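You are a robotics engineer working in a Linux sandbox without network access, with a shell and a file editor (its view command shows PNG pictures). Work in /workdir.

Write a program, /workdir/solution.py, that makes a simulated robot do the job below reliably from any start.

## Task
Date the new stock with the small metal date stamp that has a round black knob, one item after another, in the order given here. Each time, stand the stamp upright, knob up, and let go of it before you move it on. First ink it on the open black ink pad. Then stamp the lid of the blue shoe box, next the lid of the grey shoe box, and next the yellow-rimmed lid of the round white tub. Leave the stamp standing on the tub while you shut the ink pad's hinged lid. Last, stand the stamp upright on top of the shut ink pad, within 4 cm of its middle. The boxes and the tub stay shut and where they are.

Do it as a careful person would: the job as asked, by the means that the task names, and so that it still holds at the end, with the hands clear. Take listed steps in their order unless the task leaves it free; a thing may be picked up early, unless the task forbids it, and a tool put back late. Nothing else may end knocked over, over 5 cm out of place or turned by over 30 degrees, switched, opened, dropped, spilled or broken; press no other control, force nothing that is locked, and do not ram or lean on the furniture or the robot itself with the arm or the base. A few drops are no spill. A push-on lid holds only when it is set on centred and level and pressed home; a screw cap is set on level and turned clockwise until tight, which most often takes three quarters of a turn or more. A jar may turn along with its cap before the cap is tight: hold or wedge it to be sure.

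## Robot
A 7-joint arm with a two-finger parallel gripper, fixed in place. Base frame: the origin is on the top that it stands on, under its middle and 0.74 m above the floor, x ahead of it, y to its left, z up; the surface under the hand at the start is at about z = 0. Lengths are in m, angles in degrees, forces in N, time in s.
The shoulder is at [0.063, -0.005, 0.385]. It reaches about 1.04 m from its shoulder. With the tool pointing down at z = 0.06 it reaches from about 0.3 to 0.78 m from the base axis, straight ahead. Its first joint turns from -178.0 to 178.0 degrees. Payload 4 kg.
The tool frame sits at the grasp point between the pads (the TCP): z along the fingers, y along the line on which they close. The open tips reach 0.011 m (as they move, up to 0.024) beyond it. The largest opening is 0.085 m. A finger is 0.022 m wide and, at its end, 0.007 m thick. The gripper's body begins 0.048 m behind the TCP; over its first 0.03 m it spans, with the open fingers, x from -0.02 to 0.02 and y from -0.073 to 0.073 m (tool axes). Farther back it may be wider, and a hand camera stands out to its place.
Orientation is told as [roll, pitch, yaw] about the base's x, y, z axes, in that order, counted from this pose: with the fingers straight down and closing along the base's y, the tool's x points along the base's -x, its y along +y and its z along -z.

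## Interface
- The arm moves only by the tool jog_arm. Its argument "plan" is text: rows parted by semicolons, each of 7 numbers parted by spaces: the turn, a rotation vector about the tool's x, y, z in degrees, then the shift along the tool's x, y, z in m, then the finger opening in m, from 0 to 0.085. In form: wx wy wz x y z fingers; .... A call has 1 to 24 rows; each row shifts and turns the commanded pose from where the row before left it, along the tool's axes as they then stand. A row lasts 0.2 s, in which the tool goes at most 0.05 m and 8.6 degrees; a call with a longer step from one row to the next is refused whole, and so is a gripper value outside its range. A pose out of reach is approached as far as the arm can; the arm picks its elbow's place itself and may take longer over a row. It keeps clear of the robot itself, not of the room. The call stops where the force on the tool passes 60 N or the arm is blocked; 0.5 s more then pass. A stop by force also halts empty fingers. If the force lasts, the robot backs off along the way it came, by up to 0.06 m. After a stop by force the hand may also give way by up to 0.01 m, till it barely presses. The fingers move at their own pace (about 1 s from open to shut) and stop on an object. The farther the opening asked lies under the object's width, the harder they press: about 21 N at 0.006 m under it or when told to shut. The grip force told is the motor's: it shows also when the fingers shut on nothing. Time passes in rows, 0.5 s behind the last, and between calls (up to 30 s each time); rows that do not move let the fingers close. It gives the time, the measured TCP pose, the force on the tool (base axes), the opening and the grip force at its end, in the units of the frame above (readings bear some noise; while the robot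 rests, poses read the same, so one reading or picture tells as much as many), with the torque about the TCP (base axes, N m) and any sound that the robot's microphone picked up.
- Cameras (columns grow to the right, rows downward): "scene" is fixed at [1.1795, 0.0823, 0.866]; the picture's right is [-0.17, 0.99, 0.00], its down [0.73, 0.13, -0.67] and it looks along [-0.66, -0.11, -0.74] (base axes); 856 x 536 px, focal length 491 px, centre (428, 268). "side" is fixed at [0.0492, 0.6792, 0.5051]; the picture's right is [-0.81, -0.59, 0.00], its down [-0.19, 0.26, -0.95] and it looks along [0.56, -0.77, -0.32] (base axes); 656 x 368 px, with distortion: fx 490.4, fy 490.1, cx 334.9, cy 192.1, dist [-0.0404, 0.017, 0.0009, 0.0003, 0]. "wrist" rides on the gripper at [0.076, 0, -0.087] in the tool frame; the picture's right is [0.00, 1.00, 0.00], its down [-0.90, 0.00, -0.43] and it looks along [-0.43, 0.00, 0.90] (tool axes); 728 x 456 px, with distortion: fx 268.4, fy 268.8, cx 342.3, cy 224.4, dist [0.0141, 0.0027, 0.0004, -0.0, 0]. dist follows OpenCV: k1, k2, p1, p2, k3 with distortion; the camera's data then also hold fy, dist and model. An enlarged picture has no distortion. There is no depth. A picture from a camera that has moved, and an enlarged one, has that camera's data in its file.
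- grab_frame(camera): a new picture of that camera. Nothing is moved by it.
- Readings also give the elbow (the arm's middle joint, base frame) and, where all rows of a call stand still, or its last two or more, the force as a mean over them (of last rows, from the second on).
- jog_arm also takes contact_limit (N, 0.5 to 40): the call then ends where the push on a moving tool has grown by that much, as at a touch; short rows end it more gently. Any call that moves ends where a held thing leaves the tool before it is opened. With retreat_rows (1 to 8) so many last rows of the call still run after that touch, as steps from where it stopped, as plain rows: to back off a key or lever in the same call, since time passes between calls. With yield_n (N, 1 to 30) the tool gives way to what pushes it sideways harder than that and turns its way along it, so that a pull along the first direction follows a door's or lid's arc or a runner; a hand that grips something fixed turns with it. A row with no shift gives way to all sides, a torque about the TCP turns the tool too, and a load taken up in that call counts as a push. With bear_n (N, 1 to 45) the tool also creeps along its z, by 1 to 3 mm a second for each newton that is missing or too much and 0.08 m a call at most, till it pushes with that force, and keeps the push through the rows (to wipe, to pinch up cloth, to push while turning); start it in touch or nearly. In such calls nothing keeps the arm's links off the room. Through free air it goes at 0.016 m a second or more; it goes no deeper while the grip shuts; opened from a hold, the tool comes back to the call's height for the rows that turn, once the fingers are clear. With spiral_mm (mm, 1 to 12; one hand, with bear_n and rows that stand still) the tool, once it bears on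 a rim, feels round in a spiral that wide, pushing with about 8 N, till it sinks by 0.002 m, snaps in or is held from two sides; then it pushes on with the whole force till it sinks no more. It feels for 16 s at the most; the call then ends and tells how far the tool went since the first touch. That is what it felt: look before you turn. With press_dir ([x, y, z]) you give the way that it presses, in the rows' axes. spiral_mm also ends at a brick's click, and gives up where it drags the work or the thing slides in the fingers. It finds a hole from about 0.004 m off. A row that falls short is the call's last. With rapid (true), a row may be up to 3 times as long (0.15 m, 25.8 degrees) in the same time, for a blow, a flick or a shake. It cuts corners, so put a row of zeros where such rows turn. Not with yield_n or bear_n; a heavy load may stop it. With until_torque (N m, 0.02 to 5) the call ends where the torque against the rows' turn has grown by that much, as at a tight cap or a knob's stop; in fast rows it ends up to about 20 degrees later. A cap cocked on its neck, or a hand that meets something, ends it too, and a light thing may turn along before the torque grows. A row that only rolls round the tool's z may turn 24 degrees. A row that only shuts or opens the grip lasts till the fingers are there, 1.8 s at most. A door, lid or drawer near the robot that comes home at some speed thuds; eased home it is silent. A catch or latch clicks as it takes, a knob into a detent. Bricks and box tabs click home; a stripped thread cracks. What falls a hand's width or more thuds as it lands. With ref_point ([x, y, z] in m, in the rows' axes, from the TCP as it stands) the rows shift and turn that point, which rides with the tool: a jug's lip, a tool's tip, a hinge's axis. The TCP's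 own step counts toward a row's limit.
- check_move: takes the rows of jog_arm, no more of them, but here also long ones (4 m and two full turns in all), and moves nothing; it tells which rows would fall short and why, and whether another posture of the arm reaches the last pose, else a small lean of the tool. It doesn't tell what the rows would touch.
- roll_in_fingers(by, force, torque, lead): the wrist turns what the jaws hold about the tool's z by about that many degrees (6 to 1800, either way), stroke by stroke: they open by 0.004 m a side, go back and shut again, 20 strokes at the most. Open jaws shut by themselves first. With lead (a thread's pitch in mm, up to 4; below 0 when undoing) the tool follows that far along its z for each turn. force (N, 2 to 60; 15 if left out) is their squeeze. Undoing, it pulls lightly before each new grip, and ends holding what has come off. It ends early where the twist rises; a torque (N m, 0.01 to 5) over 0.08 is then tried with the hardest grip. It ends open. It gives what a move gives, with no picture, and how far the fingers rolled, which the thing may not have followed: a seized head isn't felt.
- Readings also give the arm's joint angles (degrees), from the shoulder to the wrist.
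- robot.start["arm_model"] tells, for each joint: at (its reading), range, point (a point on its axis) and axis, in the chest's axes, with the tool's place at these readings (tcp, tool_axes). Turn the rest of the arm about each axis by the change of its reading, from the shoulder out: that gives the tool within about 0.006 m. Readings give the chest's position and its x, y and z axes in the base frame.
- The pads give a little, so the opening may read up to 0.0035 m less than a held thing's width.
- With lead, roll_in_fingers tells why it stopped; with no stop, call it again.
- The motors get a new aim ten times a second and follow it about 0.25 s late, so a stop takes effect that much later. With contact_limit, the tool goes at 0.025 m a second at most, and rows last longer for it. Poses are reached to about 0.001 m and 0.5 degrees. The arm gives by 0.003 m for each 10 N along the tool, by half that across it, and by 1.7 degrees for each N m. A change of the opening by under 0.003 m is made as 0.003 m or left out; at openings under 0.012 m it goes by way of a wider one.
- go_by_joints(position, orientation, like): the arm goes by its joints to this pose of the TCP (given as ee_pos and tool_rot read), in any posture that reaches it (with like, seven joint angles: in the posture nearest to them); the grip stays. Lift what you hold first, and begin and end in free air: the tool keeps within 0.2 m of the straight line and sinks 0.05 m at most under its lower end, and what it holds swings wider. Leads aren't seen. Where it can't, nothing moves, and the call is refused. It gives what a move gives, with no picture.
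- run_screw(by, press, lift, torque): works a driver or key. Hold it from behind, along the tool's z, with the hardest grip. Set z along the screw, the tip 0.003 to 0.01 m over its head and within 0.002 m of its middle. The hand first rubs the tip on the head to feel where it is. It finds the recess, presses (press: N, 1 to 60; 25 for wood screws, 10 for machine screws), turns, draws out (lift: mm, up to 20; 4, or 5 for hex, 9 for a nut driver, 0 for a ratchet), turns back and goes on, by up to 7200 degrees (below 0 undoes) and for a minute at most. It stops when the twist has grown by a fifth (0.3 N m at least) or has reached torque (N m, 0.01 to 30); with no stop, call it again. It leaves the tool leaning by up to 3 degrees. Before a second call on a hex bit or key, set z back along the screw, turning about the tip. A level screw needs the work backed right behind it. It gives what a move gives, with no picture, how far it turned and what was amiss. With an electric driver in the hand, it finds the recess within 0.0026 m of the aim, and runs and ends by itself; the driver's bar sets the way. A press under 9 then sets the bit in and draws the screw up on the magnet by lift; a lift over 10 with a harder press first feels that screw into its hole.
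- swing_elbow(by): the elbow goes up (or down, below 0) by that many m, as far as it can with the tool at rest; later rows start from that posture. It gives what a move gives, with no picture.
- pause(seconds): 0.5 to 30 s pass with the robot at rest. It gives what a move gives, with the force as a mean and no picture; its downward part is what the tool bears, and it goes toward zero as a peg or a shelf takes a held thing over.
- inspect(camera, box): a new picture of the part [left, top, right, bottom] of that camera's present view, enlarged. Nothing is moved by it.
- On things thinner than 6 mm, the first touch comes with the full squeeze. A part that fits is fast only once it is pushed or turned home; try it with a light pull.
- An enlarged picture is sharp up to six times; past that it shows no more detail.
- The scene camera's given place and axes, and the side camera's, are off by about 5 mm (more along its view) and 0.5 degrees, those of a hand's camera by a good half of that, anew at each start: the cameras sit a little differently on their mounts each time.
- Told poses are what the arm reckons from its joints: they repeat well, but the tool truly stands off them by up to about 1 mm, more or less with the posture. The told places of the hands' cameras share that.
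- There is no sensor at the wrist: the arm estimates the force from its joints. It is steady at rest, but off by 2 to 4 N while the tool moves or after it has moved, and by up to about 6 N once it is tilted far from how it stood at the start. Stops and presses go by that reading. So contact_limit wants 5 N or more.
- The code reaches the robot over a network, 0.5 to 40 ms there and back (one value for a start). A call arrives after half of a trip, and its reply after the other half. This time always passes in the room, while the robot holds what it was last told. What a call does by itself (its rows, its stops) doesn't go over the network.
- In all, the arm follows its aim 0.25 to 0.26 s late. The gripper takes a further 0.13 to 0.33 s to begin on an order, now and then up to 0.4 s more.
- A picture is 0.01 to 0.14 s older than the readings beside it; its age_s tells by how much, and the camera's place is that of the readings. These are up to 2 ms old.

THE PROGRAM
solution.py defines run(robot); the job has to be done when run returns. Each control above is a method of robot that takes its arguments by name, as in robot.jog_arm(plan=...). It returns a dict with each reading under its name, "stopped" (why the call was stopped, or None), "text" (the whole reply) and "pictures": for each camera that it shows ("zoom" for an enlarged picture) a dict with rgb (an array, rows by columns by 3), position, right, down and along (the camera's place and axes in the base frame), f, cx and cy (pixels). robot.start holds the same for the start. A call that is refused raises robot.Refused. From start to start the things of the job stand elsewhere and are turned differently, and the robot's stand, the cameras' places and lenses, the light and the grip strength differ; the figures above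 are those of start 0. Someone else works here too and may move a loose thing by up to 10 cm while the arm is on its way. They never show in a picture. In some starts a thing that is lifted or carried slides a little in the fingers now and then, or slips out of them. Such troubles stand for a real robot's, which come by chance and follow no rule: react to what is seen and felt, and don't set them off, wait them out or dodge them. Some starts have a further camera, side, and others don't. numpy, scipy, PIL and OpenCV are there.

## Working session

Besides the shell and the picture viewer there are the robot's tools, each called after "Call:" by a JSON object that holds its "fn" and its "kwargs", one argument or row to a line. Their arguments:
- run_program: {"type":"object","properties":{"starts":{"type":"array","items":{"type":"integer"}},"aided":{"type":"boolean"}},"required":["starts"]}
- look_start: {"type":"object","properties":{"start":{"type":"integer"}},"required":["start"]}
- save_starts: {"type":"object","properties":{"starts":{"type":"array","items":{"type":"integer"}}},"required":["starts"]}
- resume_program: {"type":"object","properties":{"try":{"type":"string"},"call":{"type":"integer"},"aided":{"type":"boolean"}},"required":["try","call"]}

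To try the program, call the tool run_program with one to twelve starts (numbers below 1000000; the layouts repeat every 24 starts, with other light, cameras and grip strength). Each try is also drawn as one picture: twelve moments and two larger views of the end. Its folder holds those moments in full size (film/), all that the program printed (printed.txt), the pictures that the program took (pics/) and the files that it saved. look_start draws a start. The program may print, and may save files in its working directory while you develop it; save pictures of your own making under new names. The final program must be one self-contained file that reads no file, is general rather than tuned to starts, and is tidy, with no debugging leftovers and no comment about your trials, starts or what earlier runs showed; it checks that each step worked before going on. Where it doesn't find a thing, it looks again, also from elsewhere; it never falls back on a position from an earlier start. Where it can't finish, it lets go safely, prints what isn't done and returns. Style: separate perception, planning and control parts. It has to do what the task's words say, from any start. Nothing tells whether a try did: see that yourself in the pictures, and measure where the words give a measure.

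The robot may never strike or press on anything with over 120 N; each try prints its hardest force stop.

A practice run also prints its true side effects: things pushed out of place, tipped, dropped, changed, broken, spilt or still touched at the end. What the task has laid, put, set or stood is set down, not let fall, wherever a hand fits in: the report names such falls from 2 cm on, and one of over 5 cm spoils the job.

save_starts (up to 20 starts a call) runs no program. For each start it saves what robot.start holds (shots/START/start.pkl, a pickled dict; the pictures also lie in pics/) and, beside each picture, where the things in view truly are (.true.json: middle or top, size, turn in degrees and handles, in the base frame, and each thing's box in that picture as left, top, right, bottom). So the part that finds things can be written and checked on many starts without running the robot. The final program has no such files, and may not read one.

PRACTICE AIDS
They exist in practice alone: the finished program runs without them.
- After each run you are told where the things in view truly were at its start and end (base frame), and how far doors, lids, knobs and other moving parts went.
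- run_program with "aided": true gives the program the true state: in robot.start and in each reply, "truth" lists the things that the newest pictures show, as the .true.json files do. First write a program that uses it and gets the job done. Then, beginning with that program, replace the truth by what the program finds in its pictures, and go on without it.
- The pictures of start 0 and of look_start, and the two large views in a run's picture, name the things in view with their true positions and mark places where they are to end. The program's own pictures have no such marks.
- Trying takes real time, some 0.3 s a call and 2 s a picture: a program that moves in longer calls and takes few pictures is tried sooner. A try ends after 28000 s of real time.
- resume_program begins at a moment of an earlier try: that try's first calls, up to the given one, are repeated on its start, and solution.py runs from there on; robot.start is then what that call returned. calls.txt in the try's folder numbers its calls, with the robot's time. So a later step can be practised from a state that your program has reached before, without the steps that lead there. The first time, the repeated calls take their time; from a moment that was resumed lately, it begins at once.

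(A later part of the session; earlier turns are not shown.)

```bash
cd /workdir; ls; wc -l src/*.py dev/*; cat src/3_planning.py
```

```text
__pycache__
dev
pics
runs
shots
solution.py
src
start0
    350 src/1_basics.py
    236 src/2a_engine.py
    382 src/2b_search.py
    603 src/3_planning.py
    148 src/4_control.py
    341 src/5_job.py
    103 dev/aided_job.py
     48 dev/base.py
      1 dev/build.sh
     30 dev/camfit.py
     16 dev/common.py
     14 dev/d1.py
     18 dev/d2.py
      5 dev/d3.py
     16 dev/d4.py
     33 dev/drop.py
      9 dev/ed.py
     28 dev/findset.py
     30 dev/fingerfit.py
     23 dev/flat.py
     13 dev/g2.py
     15 dev/grid.py
      2 dev/kd.py
      2 dev/lg.sh
     27 dev/lib.py
     55 dev/lying.py
     16 dev/lying_case.py
     28 dev/nullfit.py
     27 dev/offline_plan.py
     21 dev/padrecs.py
     14 dev/padtest.py
     16 dev/probe_flip.py
     14 dev/recs.py
    663 dev/s.png
      1 dev/seed.py
     14 dev/sheet.py
    229 dev/sheet0.png
  16164 dev/sheet1.png
    224 dev/sheet10.png
  18384 dev/sheet2.png
   5201 dev/sheet3.png
      2 dev/sl.sh
     28 dev/stampset.py
     12 dev/t1.py
     20 dev/t2.py
     23 dev/t3.py
     20 dev/t4.py
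      8 dev/t5.py
     22 dev/t6.py
     84 dev/tap.py
     16 dev/test_drag.py
     21 dev/tubcase.py
      4 dev/v1.py
     23 dev/vis.py
     12 dev/why.py
  43859 total
# ======================================================================================
# Planning
# ======================================================================================

WIDE_OPEN = 0.085
READY_OPENING = 0.052
LOOK_DISTANCE = 0.10
HOVER_HEIGHT = 0.03
CARRY_GAP = 0.028
TIGHT_GAP = 0.002
LID_PUSH_RADIUS = 0.055
LID_FAR_BACK = 128.0
LID_RAISED = 115.0
RIM_OPENING = 0.020
FOLDED_ELBOW = 122.0
EASY_RADIUS = 0.55
HEADINGS = np.arange(-150.0, 151.0, 10.0)
LEANS = np.arange(-60.0, 81.0, 5.0)
BANKS = np.arange(-40.0, 41.0, 20.0)


@lru_cache(maxsize=None)
def hand_skin(opening):
    """Points on the fingers, and on the rest of the hand, in the tool frame."""
    parts = hand_parts(opening)
    return skin_of(parts[:2], 0.02), skin_of(parts[2:], 0.03)


def clearance(hands, points, solids):
    """For each of the hand's frames, how far points that ride on it stay from table and solids."""
    axes = hands.axes.transpose(0, 2, 1)
    placed = hands.origin[:, None] + points @ axes
    spine = hands.origin[:, None] + np.linspace(0.03, -0.3, 6)[:, None] * axes[:, None, 2]
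    gap = placed[..., 2].min(axis=1)
    for solid in solids:
        close = solid.distance(spine).min(axis=1) < 0.15
        gap[close] = np.minimum(gap[close], solid.distance(placed[close]).min(axis=1))
    return gap


def crowding(gap, least, ample):
    """The cost of a clearance: none when it is ample, endless under the least allowed."""
    return np.where(gap < least, np.inf, 4.0 * np.maximum(1.0 - gap / ample, 0.0) ** 2)


def cheapest(costs, poses, count=8):
    """The indices of the cheapest poses, leaving out those much like a cheaper one."""
    scaled, chosen = poses * [200.0, 200.0, 200.0, 1.0, 1.0, 1.0], []
    for index in np.argsort(costs):
        if len(chosen) == count or not np.isfinite(costs[index]):
            break
        if all(np.abs(scaled[index] - scaled[other]).max() > 14.0 for other in chosen):
            chosen.append(index)
    return chosen


def best_poses(costs, poses, count=8):
    poses = listed(poses)
    return poses[cheapest(costs.ravel(), poses, count)]


def flipped(postures):
    """The same poses with the wrist the other way round."""
    return wrapped(postures * [1, 1, 1, 1, 1, -1, 1] + [0, 0, 0, 0, 180, 0, 180])


def steps_between(first, last, stride):
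    """Postures from one to another, without the first; the last joint takes longer strides."""
    count = np.ceil(np.abs((last - first) * [1, 1, 1, 1, 1, 1, 0.5]).max() / stride)
    return np.linspace(first, last, max(int(count), 1) + 1)[1:]


class Kinematics:
    """The arm with its elbow up, in the upright plane through shoulder and wrist."""

    def __init__(self, start):
        model = start["arm_model"]
        joints = np.array(model["point"])
        self.shoulder = start["chest position"] + np.array([*joints[0, :2], joints[1, 2]])
        self.upper_arm = np.linalg.norm(joints[3] - joints[1])
        self.forearm = np.linalg.norm(joints[5] - joints[3])
        self.hand = np.linalg.norm(model["tcp"] - joints[5])
        self.low, self.high = np.array(model["range"]).T

    def bearing(self, points):
        return direction_of(points[..., :3] - self.shoulder)

    def swing(self, poses):
        """How far each pose's heading is turned from straight out."""
        return poses[..., 3] - self.bearing(poses)

    def postures(self, hands):
        """The joint angles for each hand frame, the wrist the way round that twists it least."""
        reach = hands.origin - self.hand * hands.axes[..., 2] - self.shoulder
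        upper, fore = self.upper_arm, self.forearm
        cos_elbow = ((reach ** 2).sum(axis=-1) - upper ** 2 - fore ** 2) / (2 * upper * fore)
        elbow = np.arccos(np.clip(cos_elbow, -1.0, 1.0))
        pitch = (np.arctan2(np.linalg.norm(reach[..., :2], axis=-1), reach[..., 2])
                 - np.arctan2(fore * np.sin(elbow), upper + fore * np.cos(elbow)))
        swing, pitch, elbow = direction_of(reach), np.degrees(pitch), np.degrees(elbow)
        forearm = turned("z", swing) @ turned("y", pitch + elbow)
        rest = forearm.swapaxes(-1, -2) @ hands.axes @ turned("z", 180.0)
        twist = -direction_of(rest[..., 2])
        bend = np.degrees(np.arccos(np.clip(rest[..., 2, 2], -1.0, 1.0)))
        roll = -np.degrees(np.arctan2(rest[..., 2, 1], -rest[..., 2, 0]))
        angles = np.stack([swing, pitch, 0 * swing, elbow, twist, bend, roll], axis=-1)
        twisted = np.abs(twist) + np.abs(roll) > 200.0
        return np.where(twisted[..., None], flipped(angles), angles)

    def forward(self, postures):
        """The elbow, the wrist and the hand's frame for each posture."""
        swing, pitch, _, elbow, twist, bend, roll = postures.T
        upper_arm = turned("z", swing) @ turned("y", pitch)
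        forearm = upper_arm @ turned("y", elbow)
        axes = forearm @ turned("z", -twist) @ turned("y", bend) @ turned("z", 180.0 - roll)
        elbows = self.shoulder + self.upper_arm * upper_arm[..., 2]
        wrists = elbows + self.forearm * forearm[..., 2]
        return elbows, wrists, Thing(wrists + self.hand * axes[..., 2], axes)

    def strain(self, postures):
        """The cost of each posture: it grows near the joints' ends and is endless past them."""
        room, elbow = np.minimum(postures - self.low, self.high - postures), postures[:, 3]
        least = np.array([5.0, 5.0, 0.0, 2.0, 10.0, 4.0, 10.0])
        ample = np.array([20.0, 20.0, 1.0, 10.0, 80.0, 20.0, 80.0])
        cost = (2.0 * (np.maximum(1.0 - room / ample, 0.0) ** 2).sum(axis=-1)
                + 4.0 * np.maximum(1.0 - elbow / 45.0, 0.0) ** 2
                + 3.0 * np.maximum((elbow - FOLDED_ELBOW) / 8.0, 0.0) ** 2)
        return np.where((room < least).any(axis=-1) | (elbow < 12.0), np.inf, cost)


@dataclass(frozen=True)
class Hold:
    """A part of the stamp to take it by: how far up its stem that part is, how wide it is,
    and how far the fingers open around it."""
    height: float
    width: float
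    opening: float

    @property
    def on_knob(self):
        return self.height == KNOB_HEIGHT


KNOB_HOLD = Hold(KNOB_HEIGHT, 2 * KNOB_RADIUS, READY_OPENING)
TIGHT_KNOB_HOLD = replace(KNOB_HOLD, opening=0.044)
BODY_HOLDS = (Hold(0.020, 0.047, 0.062), Hold(0.020, 0.025, 0.040))


def ways_to_hold(stamp):
    """For each hold that the stamp offers as it lies: the hand's headings, and their costs."""
    ways = [(TIGHT_KNOB_HOLD, direction_of(stamp.axes[:, 2]), np.arange(-45.0, 46.0, 15.0))]
    ways += [(hold, direction_of(across) + 90.0, np.array([-10.0, 0.0, 10.0]))
             for hold, across in zip(BODY_HOLDS, stamp.axes.T) if abs(across[2]) < 0.2]
    return [(hold, heading + np.r_[skews, skews + 180.0], np.tile(2 * skews / skews.max(), 2) ** 2)
            for hold, heading, skews in ways]


@dataclass(frozen=True)
class Move:
    """A pose at which the hand acts: to take the stamp with a hold, to slide it by a shift,
    from behind or from above, or to put it down, on the target or on the way there."""
    pose: np.ndarray
    hold: Hold = None
    slide: np.ndarray = None
    from_above: bool = False
    on_target: bool = False


@dataclass(frozen=True)
class Grip:
    """How the hand holds the stamp: the stamp in the tool frame, and the hand's lean and its
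    height over the stamp's lowest point as it took it."""
    hold: Hold
    stamp: Stamp
    lean: float
    height: float

    @staticmethod
    def at(pose, hold, stamp):
        return Grip(hold, stamp.relative_to(frame_of(pose)), pose[4],
                    pose[2] - stamp.point(STAMP_SKIN)[:, 2].min())

    @property
    def standing_lean(self):
        """The lean at which the hand can stand the stamp up; None if there is no such lean."""
        x, y, z = self.stamp.axes[:, 2]
        lean = np.degrees(np.arctan2(x, -z))
        possible = self.hold.on_knob and abs(y) < 0.12 and LEANS[0] - 1 < lean < LEANS[-1] + 1
        return lean if possible else None


@dataclass(frozen=True)
class Route:
    """A way to a goal: straight up, by the joints from one posture to another, straight down."""
    rise: float
    first: np.ndarray
    last: np.ndarray
    goal: np.ndarray


class Planner:
    """Chooses hand poses and ways between them among the things, as last seen."""

    def __init__(self, kinematics, things, room):
        self.kinematics, self.things, self.room = kinematics, things, room
        self.table_points = []
        self.mishaps = []
        self.slides_tried = []

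    def note_table(self):
        """Where the things stand, there is table; stopovers are kept to that area."""
        self.table_points += [thing.point(corner) for thing in self.things.values()
                              for corner in corners(thing.solids()[0].low, thing.solids()[0].high)]

    def besides(self, kind):
        return [thing for other, thing in self.things.items() if other is not kind]

    def solids(self, left_out=None):
        return [Solid(np.zeros(3), np.eye(3), *ROBOT_STAND), *solids_of(self.besides(left_out))]

    # ---- what a pose costs

    def arm_room(self, postures):
        """How far the arm stays from tall things in each posture."""
        elbows, wrists, hands = self.kinematics.forward(postures)
        camera = hands.origin + hands.axes @ (HAND_CAMERA * [0.7, 0.0, 1.0])
        points = np.vstack([np.linspace(elbows, wrists, 4), np.linspace(wrists, hands.origin, 4),
                            [camera, 0.6 * elbows + 0.4 * self.kinematics.shoulder]])
        return self.room.distance(points).min(axis=0)

    def arm_cost(self, postures):
        return self.kinematics.strain(postures) + 3 * crowding(self.arm_room(postures), 0.04, 0.13)

    def cost(self, poses, opening, solids, least=0.005):
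        """Strain, nearness to things, and likeness to poses at which something went wrong."""
        cost = self.arm_cost(self.kinematics.postures(frame_of(poses)))
        for mishap in self.mishaps:
            cost += 3.0 * (np.abs(poses - mishap) < [0.05, 0.05, 0.05, 18, 12, 12]).all(axis=1)
        fingers, rest = hand_skin(opening)
        for points, limits in ((fingers, (least - 0.003, 0.012)), (rest, (least, 0.035))):
            usable = np.isfinite(cost)
            cost[usable] += crowding(clearance(frame_of(poses[usable]), points, solids), *limits)
        return cost

    def station_cost(self, poses, opening, least=0.005, solids=None):
        """The cost of working on the stamp at each pose, with the ways in and out."""
        flat, solids = listed(poses), solids or self.solids(Stamp)
        cost = (self.cost(flat, opening, solids, least) + (self.kinematics.swing(flat) / 150.0) ** 2
                + (flat[:, 4] / np.where(flat[:, 4] > 0, 60.0, 40.0)) ** 2 + (flat[:, 5] / 40) ** 2)
        for others in (backed_off(flat, 0.02), backed_off(flat, 0.05),
                       backed_off(flat, LOOK_DISTANCE), shifted(flat, 0.04 * UP)):
            usable = np.isfinite(cost)
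            cost[usable] += 0.15 * self.cost(others[usable], opening, solids, least)
        return cost.reshape(poses.shape[:-1])

    def sees(self, poses, thing):
        """Whether nothing stands between the hand's camera and a thing."""
        eyes = poses[..., :3] + hand_axes(poses) @ HAND_CAMERA
        line = np.linspace(middle_of(thing), eyes, 30)[2:]
        return gaps(line, self.solids(type(thing))).min(axis=0) > 0.006

    def around(self, point, leans, headings=None):
        """Hand poses at a point, for every lean (rows) and heading (columns)."""
        bearing = self.kinematics.bearing(point)
        swings = HEADINGS if headings is None else wrapped(headings - bearing)
        return hand_poses(point, bearing + swings, np.array(leans)[:, None])

    # ---- where to look from

    def home(self, bearing):
        """A pose high over the table from which the hand's camera sees much of it."""
        place = self.kinematics.shoulder + turned("z", bearing) @ [0.42, 0.0, 0.0]
        return hand_poses(np.r_[place[:2], 0.38], bearing, 20.0)

    def viewpoints(self, thing, distance, count):
        """Poses from which the hand's camera sees a thing from about a distance."""
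        poses = np.tile(self.around(middle_of(thing), np.arange(-20.0, 61.0, 10.0)), (3, 1, 1, 1))
        extra = np.array([0.0, 0.06, 0.12])[:, None, None]
        axes = hand_axes(poses)
        sight = axes @ turned("y", -15.0) @ UP
        poses[..., :3] -= (distance + extra)[..., None] * sight + axes @ HAND_CAMERA
        cost = self.cost(listed(poses), WIDE_OPEN, self.solids(), 0.035)
        cost = (cost.reshape(poses.shape[:-1]) + 12.0 * extra + 6.0 * (1.0 + sight[..., 2])
                + np.abs(HEADINGS) / 100.0 + 10.0 * ~self.sees(poses, thing))
        poses = listed(poses)
        return poses[cheapest(cost.ravel(), poses * [0.0, 0.0, 0.0, 0.25, 0.5, 0.0], count)]

    def lookouts(self, place, grip, target):
        """Poses short of a placing from which the target shows past the fingers and the stamp."""
        backs, lifts = np.array(list(itertools.product(np.arange(0.0, 0.25, 0.02),
                                                       np.arange(0.04, 0.17, 0.02)))).T
        ahead = turned("z", place[3])[:, 0]
        poses = place + hand_poses(np.outer(lifts, UP) - np.outer(backs, ahead))
        hands = frame_of(poses)
        marks = (target.point(LOOKS[type(target)].marks) - hands.origin[:, None]) @ hands.axes
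        rays = marks - HAND_CAMERA
        seen = np.abs(np.degrees(np.arctan2(-rays[..., 0], rays[..., 2])) - 10.0) < 20.0
        for solid in grip.stamp.solids():
            seen &= solid.distance(np.linspace(HAND_CAMERA, marks, 30)).min(axis=0) > 0.005
        cost = (self.cost(poses, grip.hold.width, self.solids(), CARRY_GAP)
< truncated lines 366-425 >
...t, poses, on_target=False):
            turn = np.abs(self.kinematics.swing(poses) - self.kinematics.swing(hand)) / 300.0
            return [Move(pose, on_target=on_target) for pose in best_poses(cost + turn, poses, 5)]

        if kind is not None:
            yield from in_order(*self.standings(grip, self.spots_on(self.things[kind])), True)
        yield from in_order(*self.standings(grip, self.free_spots(hand[:3])))
        yield from in_order(*self.layings(grip, hand[:3]))

    # ---- how to take the stamp

    def pick_poses(self, hold, leans, headings, hand):
        """Poses that take the stamp, by lean (rows) and heading (columns), and their costs."""
        stamp = self.things[Stamp]
        poses = self.around(stamp.point(hold.height * UP), leans, headings)
        rise = 0.013 * np.sin(np.radians(min(stamp.tilt, 90.0)))
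        poses[..., :3] += rise * unit(UP - hand_axes(poses)[..., 2])
        cost = (self.station_cost(poses, hold.opening)
                + np.abs(poses[..., 3:] - hand[3:]).sum(axis=-1) / 300.0
                + 3.0 * ~self.sees(backed_off(poses, LOOK_DISTANCE), stamp))
        body, knob = stamp.solids()
        shut = clearance(frame_of(listed(poses)), np.vstack(hand_skin(hold.width)),
                         [*self.solids(Stamp), body if hold.on_knob else knob])
        return np.where(shut.reshape(cost.shape) < 0.002, np.inf, cost), poses

    def picks_to_stand(self, spots, hand):
        """Picks after which the stamp can be stood on one of the spots."""
        stamp = self.things[Stamp]
        hold = KNOB_HOLD if stamp.upright else TIGHT_KNOB_HOLD
        if stamp.upright:
            cost, poses = self.pick_poses(hold, LEANS, None, hand)
            across = np.sin(np.radians(poses[..., 3] - direction_of(stamp.axes[:, 0])))
            cost += across ** 2
        else:
            headings = direction_of(stamp.axes[:, 2]) + np.array([0.0, 180.0])
            cost, poses = self.pick_poses(hold, LEANS, headings, hand)
            cost, poses = cost.reshape(-1, 1), listed(poses)[:, None]
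        swing = self.kinematics.swing
        for row in np.flatnonzero(np.isfinite(cost).any(axis=1)):
            place_cost, places = self.standings(Grip.at(poses[row, 0], hold, stamp), spots)
            turn = np.abs(swing(poses[row])[:, None] - swing(places)) / 300.0
            cost[row] += (place_cost + turn).min(axis=1)
        return [Move(pose, hold) for pose in best_poses(cost, poses)]

    def picks_to_lay(self, hand):
        """Picks, also askew or by the body, after which a lying stamp can be laid down better."""
        stamp = self.things[Stamp]
        moves = []
        for hold, headings, skew_cost in ways_to_hold(stamp):
            cost, poses = self.pick_poses(hold, LEANS[::2], headings, hand)
            cost, poses = (cost + skew_cost).ravel(), listed(poses)
            for index in cheapest(cost, poses, 4):
                after = self.layings(Grip.at(poses[index], hold, stamp), stamp.knob)[0].min()
                moves.append((-cost[index] - after, Move(poses[index], hold)))
        return [move for gain, move in ranked(moves) if np.isfinite(gain)]

    def touches(self, points, stamp, count):
        """The best (cost, pose) pairs that bring the shut fingertips down to one of the points."""
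        headings = direction_of(self.things[GreyBox].axes[:, 0]) + np.arange(0.0, 360.0, 15.0)
        leans = [-20.0, -5.0, 0.0, 5.0, 15.0, 30.0, 45.0, 60.0]
        poses = np.array([self.around(point, leans, headings) for point in points])
        poses = listed(poses[..., None, :] + hand_poses(np.zeros(3), bank=BANKS))
        lowest = np.abs(hand_axes(poses)[:, 2, :2]) @ [0.011, 0.007]
        poses = shifted(backed_off(poses, finger_reach(0.0)), np.outer(lowest, UP))
        cost = (self.station_cost(poses, 0.0, TIGHT_GAP, self.solids(Stamp) + stamp.solids())
                + 100.0 * np.repeat(points[:, 2] - points[0, 2], len(poses) // len(points)))
        return [(cost[index], poses[index]) for index in cheapest(cost, poses, count)]

    def push_starts(self, way):
        """Touches beside the stamp, to push it one way."""
        stamp = self.things[Stamp]
        line = stamp.point(0.025 * UP) - np.arange(0.02, 0.1, 0.002)[:, None] * way
        gap = np.min([solid.distance(line) for solid in stamp.solids()], axis=0)
        levels = stamp.point(STAMP_SKIN)[:, 2]
        foot = line[np.argmax(gap > 0.018)] * [1.0, 1.0, 0.0]
        heights = np.linspace(levels.min() + 0.007, levels.max() - 0.011, 2)
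        return self.touches(foot + np.outer(heights, UP), stamp, 8)

    def drag_starts(self):
        """Touches on top of the stamp, by preference on its body, to drag it any way."""
        stamp = self.things[Stamp]
        body = np.r_[stamp.body[:2], stamp.point(corners(*STAMP_BODY))[:, 2].max()]
        return [(cost + extra, pose)
                for extra, top in ((3.0, body), (12.0, stamp.knob + KNOB_RADIUS * UP))
                for cost, pose in self.touches(top[None], stamp.moved(-0.008 * UP), 12)]

    def slides(self):
        """Ways to push or drag the stamp into the open."""
        lengths = np.arange(0.02, 0.27, 0.02)
        ways = turned("z", np.arange(0, 360, 15)) @ self.things[GreyBox].axes[:, 0]
        worths = self.worth_of_shifts(lengths[:, None, None] * ways).T - 5.0 * lengths
        drags = [(cost, pose, True) for cost, pose in self.drag_starts()]
        for start, way in self.slides_tried:
            if level_distance(start, self.things[Stamp].body) < 0.02:
                worths[ways @ way > 0.9] -= 1.0
        moves = []
        for worth, way in zip(worths, ways):
            if np.isfinite(worth[1]):
                shifts = (lengths[:, None] + 0.008) * way
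                pushes = [(cost, pose, False) for cost, pose in self.push_starts(way)]
                for cost, pose, from_above in pushes + drags:
                    costs = self.cost(pose + hand_poses(shifts), 0.0, self.solids(Stamp), TIGHT_GAP)
                    gains = (worth - 0.2 * (cost + np.maximum.accumulate(costs)))[1:]
                    move = Move(pose, slide=shifts[1 + gains.argmax()], from_above=from_above)
                    moves.append((gains.max(), move))
        return [move for gain, move in ranked(moves) if np.isfinite(gain)]

    def worth_of_shifts(self, shifts):
        """How good it would be to have slid the stamp by each shift, given by length (rows) and
        direction (columns); minus infinity where something is in the way or support ends."""
        stamp, others = self.things[Stamp], self.besides(Stamp)
        skin, body = stamp.point(STAMP_SKIN), stamp.body
        level = level_under(body, others)
        walls = solids_of([thing for thing in others if not level_under(body, [thing])])
        gap, gap_now = (np.min([wall.distance(points).min(axis=-1) for wall in walls], axis=0)
                        for points in (skin + shifts[..., None, :], skin))
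        supported = (np.all([level_under(body + shifts + step, others) == level
                             for step in level_shifts(0.03, 0.03)], axis=0) if level
                     else depth_within(self.table_points, body + shifts)
                     > min(depth_within(self.table_points, body) - 0.005, 0.03))
        possible = np.minimum.accumulate(supported & (gap > min(gap_now, 0.005) - 0.003))
        shifts = shifts[possible]
        around = (stamp.knob + shifts) * [1.0, 1.0, 0.0] + (level + 0.05) * UP
        openness = (gaps(around[:, None] + level_shifts(0.12, 0.02), walls) > 0).mean(axis=1)
        radius = level_distance(body + shifts, self.kinematics.shoulder)
        worth = np.full(gap.shape, -np.inf)
        worth[possible] = (10.0 * openness + 60.0 * gap[possible].clip(max=0.04)
                           - 0.4 * self.taking_cost(shifts).clip(max=25.0)
                           - 40.0 * (np.abs(radius - 0.52) - 0.16).clip(0.0)
                           - 3.0 * sum(level_distance(body + shifts, start) < 0.035
                                       for start, _ in self.slides_tried))
        return worth

    def taking_cost(self, shifts):
        """About what it would cost to take the stamp once it is slid by each shift."""
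        stamp, costs = self.things[Stamp], []
        for hold, headings, skew_cost in ways_to_hold(stamp):
            poses = self.around(stamp.point(hold.height * UP) + 0.013 * UP, [0.0, 30.0], headings)
            poses = poses + hand_poses(shifts)[:, None, None]
            cost = self.cost(listed(poses), hold.opening, self.solids(Stamp))
            costs.append((cost.reshape(poses.shape[:-1]) + skew_cost).min(axis=(1, 2)))
        return np.min(costs, axis=0)

    def way_out(self, hand, grip):
        """A small shift after which a stamp that lay against something can be lifted past it."""
        solids, shifts = self.solids(Stamp), level_shifts(0.04, 0.008)
        load = grip.stamp.placed_in(hand).point(STAMP_SKIN)
        column = np.vstack([load + lift * UP for lift in np.arange(0.015, 0.13, 0.015)])
        worth = gaps(column + shifts[:, None], solids).min(axis=1).clip(max=0.012)
        for points in (load, hand.point(np.vstack(hand_skin(grip.hold.width)))):
            least = min(gaps(points + 0.005 * UP, solids).min(), 0.004) - 0.001
            for share in (0.5, 1.0):
                moved = points + 0.005 * UP + share * shifts[:, None]
                worth[gaps(moved, solids).min(axis=1) < least] = -np.inf
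        return shifts[np.argmax(worth - 0.1 * np.linalg.norm(shifts, axis=1))] + 0.005 * UP

    def picks(self, kind, hand):
        """Ways to go about the stamp, the most direct first."""
        stamp = self.things[Stamp]
        yield from self.picks_to_stand(self.spots_on(self.things[kind]), hand)
        yield from self.picks_to_stand(self.free_spots(stamp.knob), hand)
        if not stamp.upright:
            yield from self.picks_to_lay(hand)
        yield from self.slides()

    # ---- the lid, and ways between poses

    def lid_sweeps(self, hand):
        """Paths on which the shut fingertips push the pad's lid down, the best first."""
        pad = self.things[Pad]
        angles = np.linspace(pad.lid_angle, 7.0, int(pad.lid_angle / 7.0) + 2)
        lids = [replace(pad, lid_angle=angle).lid() for angle in angles]
        touches = np.array([lid.point([0.0, -LID_PUSH_RADIUS, LID_THICKNESS]) for lid in lids])
        normals = np.array([lid.axes[:, 2] for lid in lids])
        stances = listed(self.around(pad.origin, np.arange(-10.0, 61.0, 10.0)))
        axes = hand_axes(stances)
        tips = corners((-0.010, -0.007, 0.020), (0.010, 0.007, finger_reach(0.0)))
        tips = tips @ axes.transpose(0, 2, 1)
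        middle = tips.mean(axis=1, keepdims=True)
        depth = ((middle - tips) @ normals.T).max(axis=1)
        paths = np.repeat(stances[:, None], len(angles), axis=1)
        paths[..., :3] = touches + depth[..., None] * normals - middle
        behind = shifted(paths[:, 0], 0.025 * np.r_[normals[0, :2], max(normals[0, 2], 0.0)])
        above = shifted(behind, 0.07 * UP)

        skin = np.vstack(hand_skin(0.0))
        costs = [self.cost(above, READY_OPENING, self.solids(), 0.012),
                 self.cost(behind, 0.0, self.solids(), 0.008)]
        for poses, angle in zip(paths.transpose(1, 0, 2)[::3], angles[::3]):
            lid = replace(pad, lid_angle=angle).solids()
            gap = clearance(frame_of(poses), skin[skin[:, 2] < -0.012], lid)
            costs.append(self.cost(poses, 0.0, self.solids(Pad), 0.008)
                         + crowding(gap, 0.0, 0.015))
        across = np.sin(np.radians(stances[:, 3] - direction_of(pad.axes[:, 0])))
        hooked = (axes[..., 2] @ pad.axes[:, 1]).clip(0.0)
        cost = (np.max(costs, axis=0) + np.abs(stances[:, 4]) / 30.0 + 0.3 * across ** 2
                + 2.0 * hooked + np.abs(stances[:, 3:] - hand[3:]).sum(axis=1) / 300.0)
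        return [np.vstack([above[index], behind[index], paths[index]])
                for index in cheapest(cost, stances)]

    def lid_lifts(self):
        """Paths on which the fingers pinch a side rim of a lid that lies far back, and raise it."""
        pad = self.things[Pad]
        angles = np.linspace(pad.lid_angle, LID_RAISED, 10)
        lids = [replace(pad, lid_angle=angle).lid() for angle in angles]
        paths = []
        for side, flip, slant in itertools.product((-1, 1), (0, 180), range(-30, 31, 10)):
            grip = [side * (PAD_HALF[0] - 0.001), -0.05, 0.005 - 0.00018 * abs(slant)]
            rims = np.array([lid.point(grip) for lid in lids])
            heading = self.around(rims[0], [0.0], direction_of(pad.axes[:, 1]) + flip)[0, 0, 3]
            leans = np.cos(np.radians(flip)) * (180.0 - angles - slant)
            arc = backed_off(hand_poses(rims, heading, leans), finger_reach(0.0))
            path = np.vstack([backed_off(arc[0], 0.09), backed_off(arc[0], 0.02), arc])
            cost = self.cost(path, RIM_OPENING, self.solids(Pad), 0.004).max()
            paths.append((-cost - (slant / 12.0) ** 2, path))
        return [path for gain, path in ranked(paths) if np.isfinite(gain)]

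    def route(self, hand, posture, goal, opening, grip):
        """A low and easy way from the hand's frame and posture to a pose; None if none is clear."""
        kinematics, solids = self.kinematics, self.solids()
        points = np.vstack([*hand_skin(grip.hold.width), grip.stamp.point(STAMP_SKIN)] if grip
                           else hand_skin(opening))
        ends = Thing(np.array([hand.origin, goal[:3]]), np.array([hand.axes, hand_axes(goal)]))
        least_gap = min(clearance(ends, points, solids).min() - 0.002, CARRY_GAP)
        least_room = min(self.arm_room(kinematics.postures(ends)).min() - 0.01, 0.045)
        best = np.inf, None
        for height in np.arange(ends.origin[:, 2].min(), 0.45, 0.015):
            rises = np.maximum(height - ends.origin[:, 2], 0.0)
            tops = ends.moved(rises[:, None] * UP)
            if 15.0 * rises.sum() > best[0] or clearance(tops, points, solids).min() < least_gap:
                break
            first, over = kinematics.postures(tops)
            first = min(first, flipped(first), key=lambda one: np.abs(one - posture).sum())
            for last in (over, flipped(over)):
                path = np.vstack([first, steps_between(first, last, 2.0)])
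                room = self.arm_room(path).min()
                gap = clearance(kinematics.forward(path)[2], points, solids).min()
                effort = np.abs((last - first) * [1, 1, 1, 1, 2, 1, 0.3]).max() / 100.0
                cost = (15.0 * rises.sum() + effort + kinematics.strain(last[None])[0]
                        + crowding(gap, CARRY_GAP - 0.003, 0.06) + crowding(room, least_room, 0.13))
                if cost < best[0] and (first[3] > 5.0 or not rises[0]):
                    best = cost, Route(rises[0], first, last, goal)
        return best[1]
```

```bash
cd /workdir; sed -n 270,345p src/3_planning.py; cat src/4_control.py
```

```text
    def home(self, bearing):
        """A pose high over the table from which the hand's camera sees much of it."""
        place = self.kinematics.shoulder + turned("z", bearing) @ [0.42, 0.0, 0.0]
        return hand_poses(np.r_[place[:2], 0.38], bearing, 20.0)

    def viewpoints(self, thing, distance, count):
        """Poses from which the hand's camera sees a thing from about a distance."""
        poses = np.tile(self.around(middle_of(thing), np.arange(-20.0, 61.0, 10.0)), (3, 1, 1, 1))
        extra = np.array([0.0, 0.06, 0.12])[:, None, None]
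        axes = hand_axes(poses)
        sight = axes @ turned("y", -15.0) @ UP
        poses[..., :3] -= (distance + extra)[..., None] * sight + axes @ HAND_CAMERA
        cost = self.cost(listed(poses), WIDE_OPEN, self.solids(), 0.035)
        cost = (cost.reshape(poses.shape[:-1]) + 12.0 * extra + 6.0 * (1.0 + sight[..., 2])
                + np.abs(HEADINGS) / 100.0 + 10.0 * ~self.sees(poses, thing))
        poses = listed(poses)
        return poses[cheapest(cost.ravel(), poses * [0.0, 0.0, 0.0, 0.25, 0.5, 0.0], count)]

    def lookouts(self, place, grip, target):
        """Poses short of a placing from which the target shows past the fingers and the stamp."""
        backs, lifts = np.array(list(itertools.product(np.arange(0.0, 0.25, 0.02),
                                                       np.arange(0.04, 0.17, 0.02)))).T
        ahead = turned("z", place[3])[:, 0]
        poses = place + hand_poses(np.outer(lifts, UP) - np.outer(backs, ahead))
        hands = frame_of(poses)
        marks = (target.point(LOOKS[type(target)].marks) - hands.origin[:, None]) @ hands.axes
        rays = marks - HAND_CAMERA
        seen = np.abs(np.degrees(np.arctan2(-rays[..., 0], rays[..., 2])) - 10.0) < 20.0
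        for solid in grip.stamp.solids():
            seen &= solid.distance(np.linspace(HAND_CAMERA, marks, 30)).min(axis=0) > 0.005
        cost = (self.cost(poses, grip.hold.width, self.solids(), CARRY_GAP)
                + 30.0 * lifts + 8.0 * backs - 6.0 * seen.mean(axis=1))
        cost[clearance(hands, grip.stamp.point(STAMP_SKIN), self.solids()) < CARRY_GAP] = np.inf
        return [*best_poses(cost, poses, 2), shifted(place, HOVER_HEIGHT * UP)]

    # ---- where to put the stamp

    def spots_on(self, target):
        """(cost, point) pairs on a target: its middle, and a little nearer and farther."""
        middle = target.origin + target.top * UP
        outward = unit((middle - self.kinematics.shoulder) * [1.0, 1.0, 0.0])
        shares = (0.0, -0.5, -1.0, 0.5, 1.0) if isinstance(target, Box) else (0.0, -1.0)
        return [(2.0 * abs(share), middle + share * target.leeway * outward) for share in shares]

    def free_spots(self, point):
        """(cost, point) pairs on open table, the nearer to a point the better."""
        spots = grid_points(*(np.arange(*span, 0.02) for span in WORKSPACE), 0.0).reshape(-1, 3)
        spots = spots[depth_within(self.table_points, spots) > 0.03]
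        gap = np.min([solid.distance(spots) for solid in self.solids(Stamp)], axis=0)
        cost = (3.0 * crowding(gap, 0.05, 0.16) + 4.0 * level_distance(spots, point)
                + 10.0 * np.abs(level_distance(spots, self.kinematics.shoulder) - EASY_RADIUS))
        return [(cost[index], spots[index]) for index in cheapest(cost, hand_poses(spots), 5)]

    def standings(self, grip, spots):
        """The poses in which a grip stands the stamp on the spots, and their costs."""
        if grip.standing_lean is None or not spots:
            return np.array([np.inf]), np.zeros((1, 6))
        poses = np.vstack([self.around(point, [grip.standing_lean]) for _, point in spots])
        poses[..., :3] -= hand_axes(poses) @ grip.stamp.origin
        cost = self.station_cost(poses, grip.hold.opening) + [[extra] for extra, _ in spots]
        return cost.ravel(), listed(poses)

    def righting_cost(self, knobs, directions):
        """What it would cost to take lying stamps by the knob so that they can be stood up."""
        bearing = self.kinematics.bearing(knobs)
        poses = [hand_poses(knobs + 0.013 * UP, bearing + wrapped(directions + flip - bearing), lean)
                 for flip, lean in ((180.0, 45.0), (0.0, -35.0))]
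        return self.station_cost(np.array(poses), TIGHT_KNOB_HOLD.opening).min(axis=0)

    def layings(self, grip, point):
        """The poses in which a grip lays the stamp down again, better to take, and their costs."""
        spots = self.free_spots(point) + [
            spot for box in self.things.values()
            if isinstance(box, Box) and level_under(point, [box]) for spot in self.spots_on(box)]
        if not spots:
            return np.array([np.inf]), np.zeros((1, 6))
# ======================================================================================
# Control
# ======================================================================================

MAX_ROWS = 22
JOINT_STRIDE = 30.0
TOUCH_FORCE = 7.0
BUMP_FORCE = 13.0
DRAG_PRESS = 0.004


class Refusal(Setback):
    """The robot would not make a move."""


def frames_along(frames, stride, swing=7.0):
    """Frames on the straight legs between the given ones, without the first."""
    way = []
    for start, end in zip(frames, frames[1:]):
        shift = end.origin - start.origin
        turn = Rotation.from_matrix(start.axes.T @ end.axes).as_rotvec(degrees=True)
        count = max(np.linalg.norm(shift) / stride, np.linalg.norm(turn) / swing, 1.0)
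        for share in np.linspace(0.0, 1.0, int(np.ceil(count - 0.01)) + 1)[1:]:
            axes = start.axes @ Rotation.from_rotvec(share * turn, degrees=True).as_matrix()
            way.append(Thing(start.origin + share * shift, axes))
    return way


class Arm:
    """Moves the hand through poses. A move that fails, or loses the stamp, raises Setback."""

    def __init__(self, robot, kinematics):
        self.robot = robot
        self.kinematics = kinematics
        self.reading = robot.start
        self.opening = WIDE_OPEN
        self.grip = None
        self.aim = self.pose

    @property
    def frame(self):
        return tool_frame(self.reading)

    @property
    def pose(self):
        frame = self.frame
        bearing = self.kinematics.bearing(frame.origin)
        heading, dip, turn = Rotation.from_matrix(frame.axes).as_euler("ZYX", degrees=True)
        return hand_poses(frame.origin, bearing + wrapped(heading - bearing), -dip,
                          wrapped(turn - 180.0))

    @property
    def posture(self):
        return np.array(self.reading["joint angles"])

    def holds(self, hold):
        return self.opening == 0.0 and abs(self.reading["opening"] - hold.width) < 0.006

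    def order(self, control, **arguments):
        """Call one of the robot's controls and take in its readings."""
        try:
            self.reading = control(**arguments)
        except self.robot.Refused as refusal:
            raise Refusal(f"a move was refused: {refusal}") from refusal
        if self.grip and not self.holds(self.grip.hold):
            raise Setback("the stamp has left the fingers")

    def is_at(self, goal):
        frame = self.frame
        turn = Rotation.from_matrix(frame.axes.T @ goal.axes).magnitude()
        return turn < 0.03 and np.linalg.norm(frame.origin - goal.origin) < 0.004

    def jog(self, frames, **options):
        """One call through the frames, with a still row at its end."""
        rows = []
        for start, end in zip([self.frame, *frames], [*frames, frames[-1]]):
            turn = Rotation.from_matrix(start.axes.T @ end.axes).as_rotvec(degrees=True)
            rows.append([*turn, *start.local(end.origin), self.opening])
        plan = "; ".join(" ".join(f"{value:.5f}" for value in row) for row in rows)
        self.order(self.robot.jog_arm, plan=plan, **options)
        if not (self.reading["stopped"] or self.is_at(frames[-1])):
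            self.rest(0.8)

    def follow(self, way, stride, **options):
        """Go straight through the frames; False where the hand was stopped or fell short."""
        frames = frames_along([self.frame, *way], stride)
        for leg in np.array_split(frames, -(-len(frames) // MAX_ROWS)):
            self.jog(leg, **options)
            pressed = np.linalg.norm(self.reading["contact_force"]) > BUMP_FORCE
            if not (self.reading["stopped"] or self.is_at(leg[-1]) or pressed):
                self.jog(frames_along([self.frame, leg[-1]], stride)[:MAX_ROWS], **options)
            if self.reading["stopped"] or not self.is_at(leg[-1]):
                return False
        return True

    def move(self, poses, stride=0.03, **options):
        self.aim = poses[-1]
        if not self.follow(map(frame_of, poses), stride, **options):
            raise Setback("the hand was stopped on its way")

    def shift(self, shift, stride=0.03, **options):
        """Shift the hand without turning it; False where it was stopped or fell short."""
        return self.follow([self.frame.moved(shift)], stride, **options)

    def back_off(self, distance):
        return self.shift(-distance * self.frame.axes[:, 2], 0.02)

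    def take_posture(self, posture, halvings=3):
        """Go by the joints, which keeps the elbow on top; a refused step is taken in halves."""
        hand = self.kinematics.forward(posture)[2]
        turn = Rotation.from_matrix(hand.axes @ np.diag([-1.0, 1.0, -1.0]))
        try:
            self.order(self.robot.go_by_joints, position=hand.origin.tolist(),
                       orientation=turn.as_euler("xyz", degrees=True).tolist(),
                       like=posture.tolist())
        except Refusal:
            if not halvings:
                raise
            self.take_posture((self.posture + posture) / 2, halvings - 1)
            self.take_posture(posture, halvings - 1)
        if self.reading["stopped"]:
            raise Setback("the arm was stopped on its way")

    def travel(self, route):
        self.aim = route.goal
        if route.rise > 0.002 and not self.shift(route.rise * UP):
            raise Setback("the hand was stopped as it rose")
        for posture in steps_between(route.first, route.last, JOINT_STRIDE):
            self.take_posture(posture)
        if not self.is_at(frame_of(route.goal)):
            self.move([route.goal])

    def touch_down(self, depth, stride=0.004):
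        """Creep down by up to a depth; True where the hand met something."""
        self.aim = shifted(self.pose, -depth * UP)
        return not self.shift(-depth * UP, stride, contact_limit=TOUCH_FORCE)

    def set_fingers(self, opening):
        """Open or shut the fingers, and so give up any grip."""
        self.grip = None
        if opening != self.opening:
            self.opening = opening
            self.order(self.robot.jog_arm, plan=f"0 0 0 0 0 0 {opening}")

    def rest(self, seconds):
        self.order(self.robot.pause, seconds=seconds)
```

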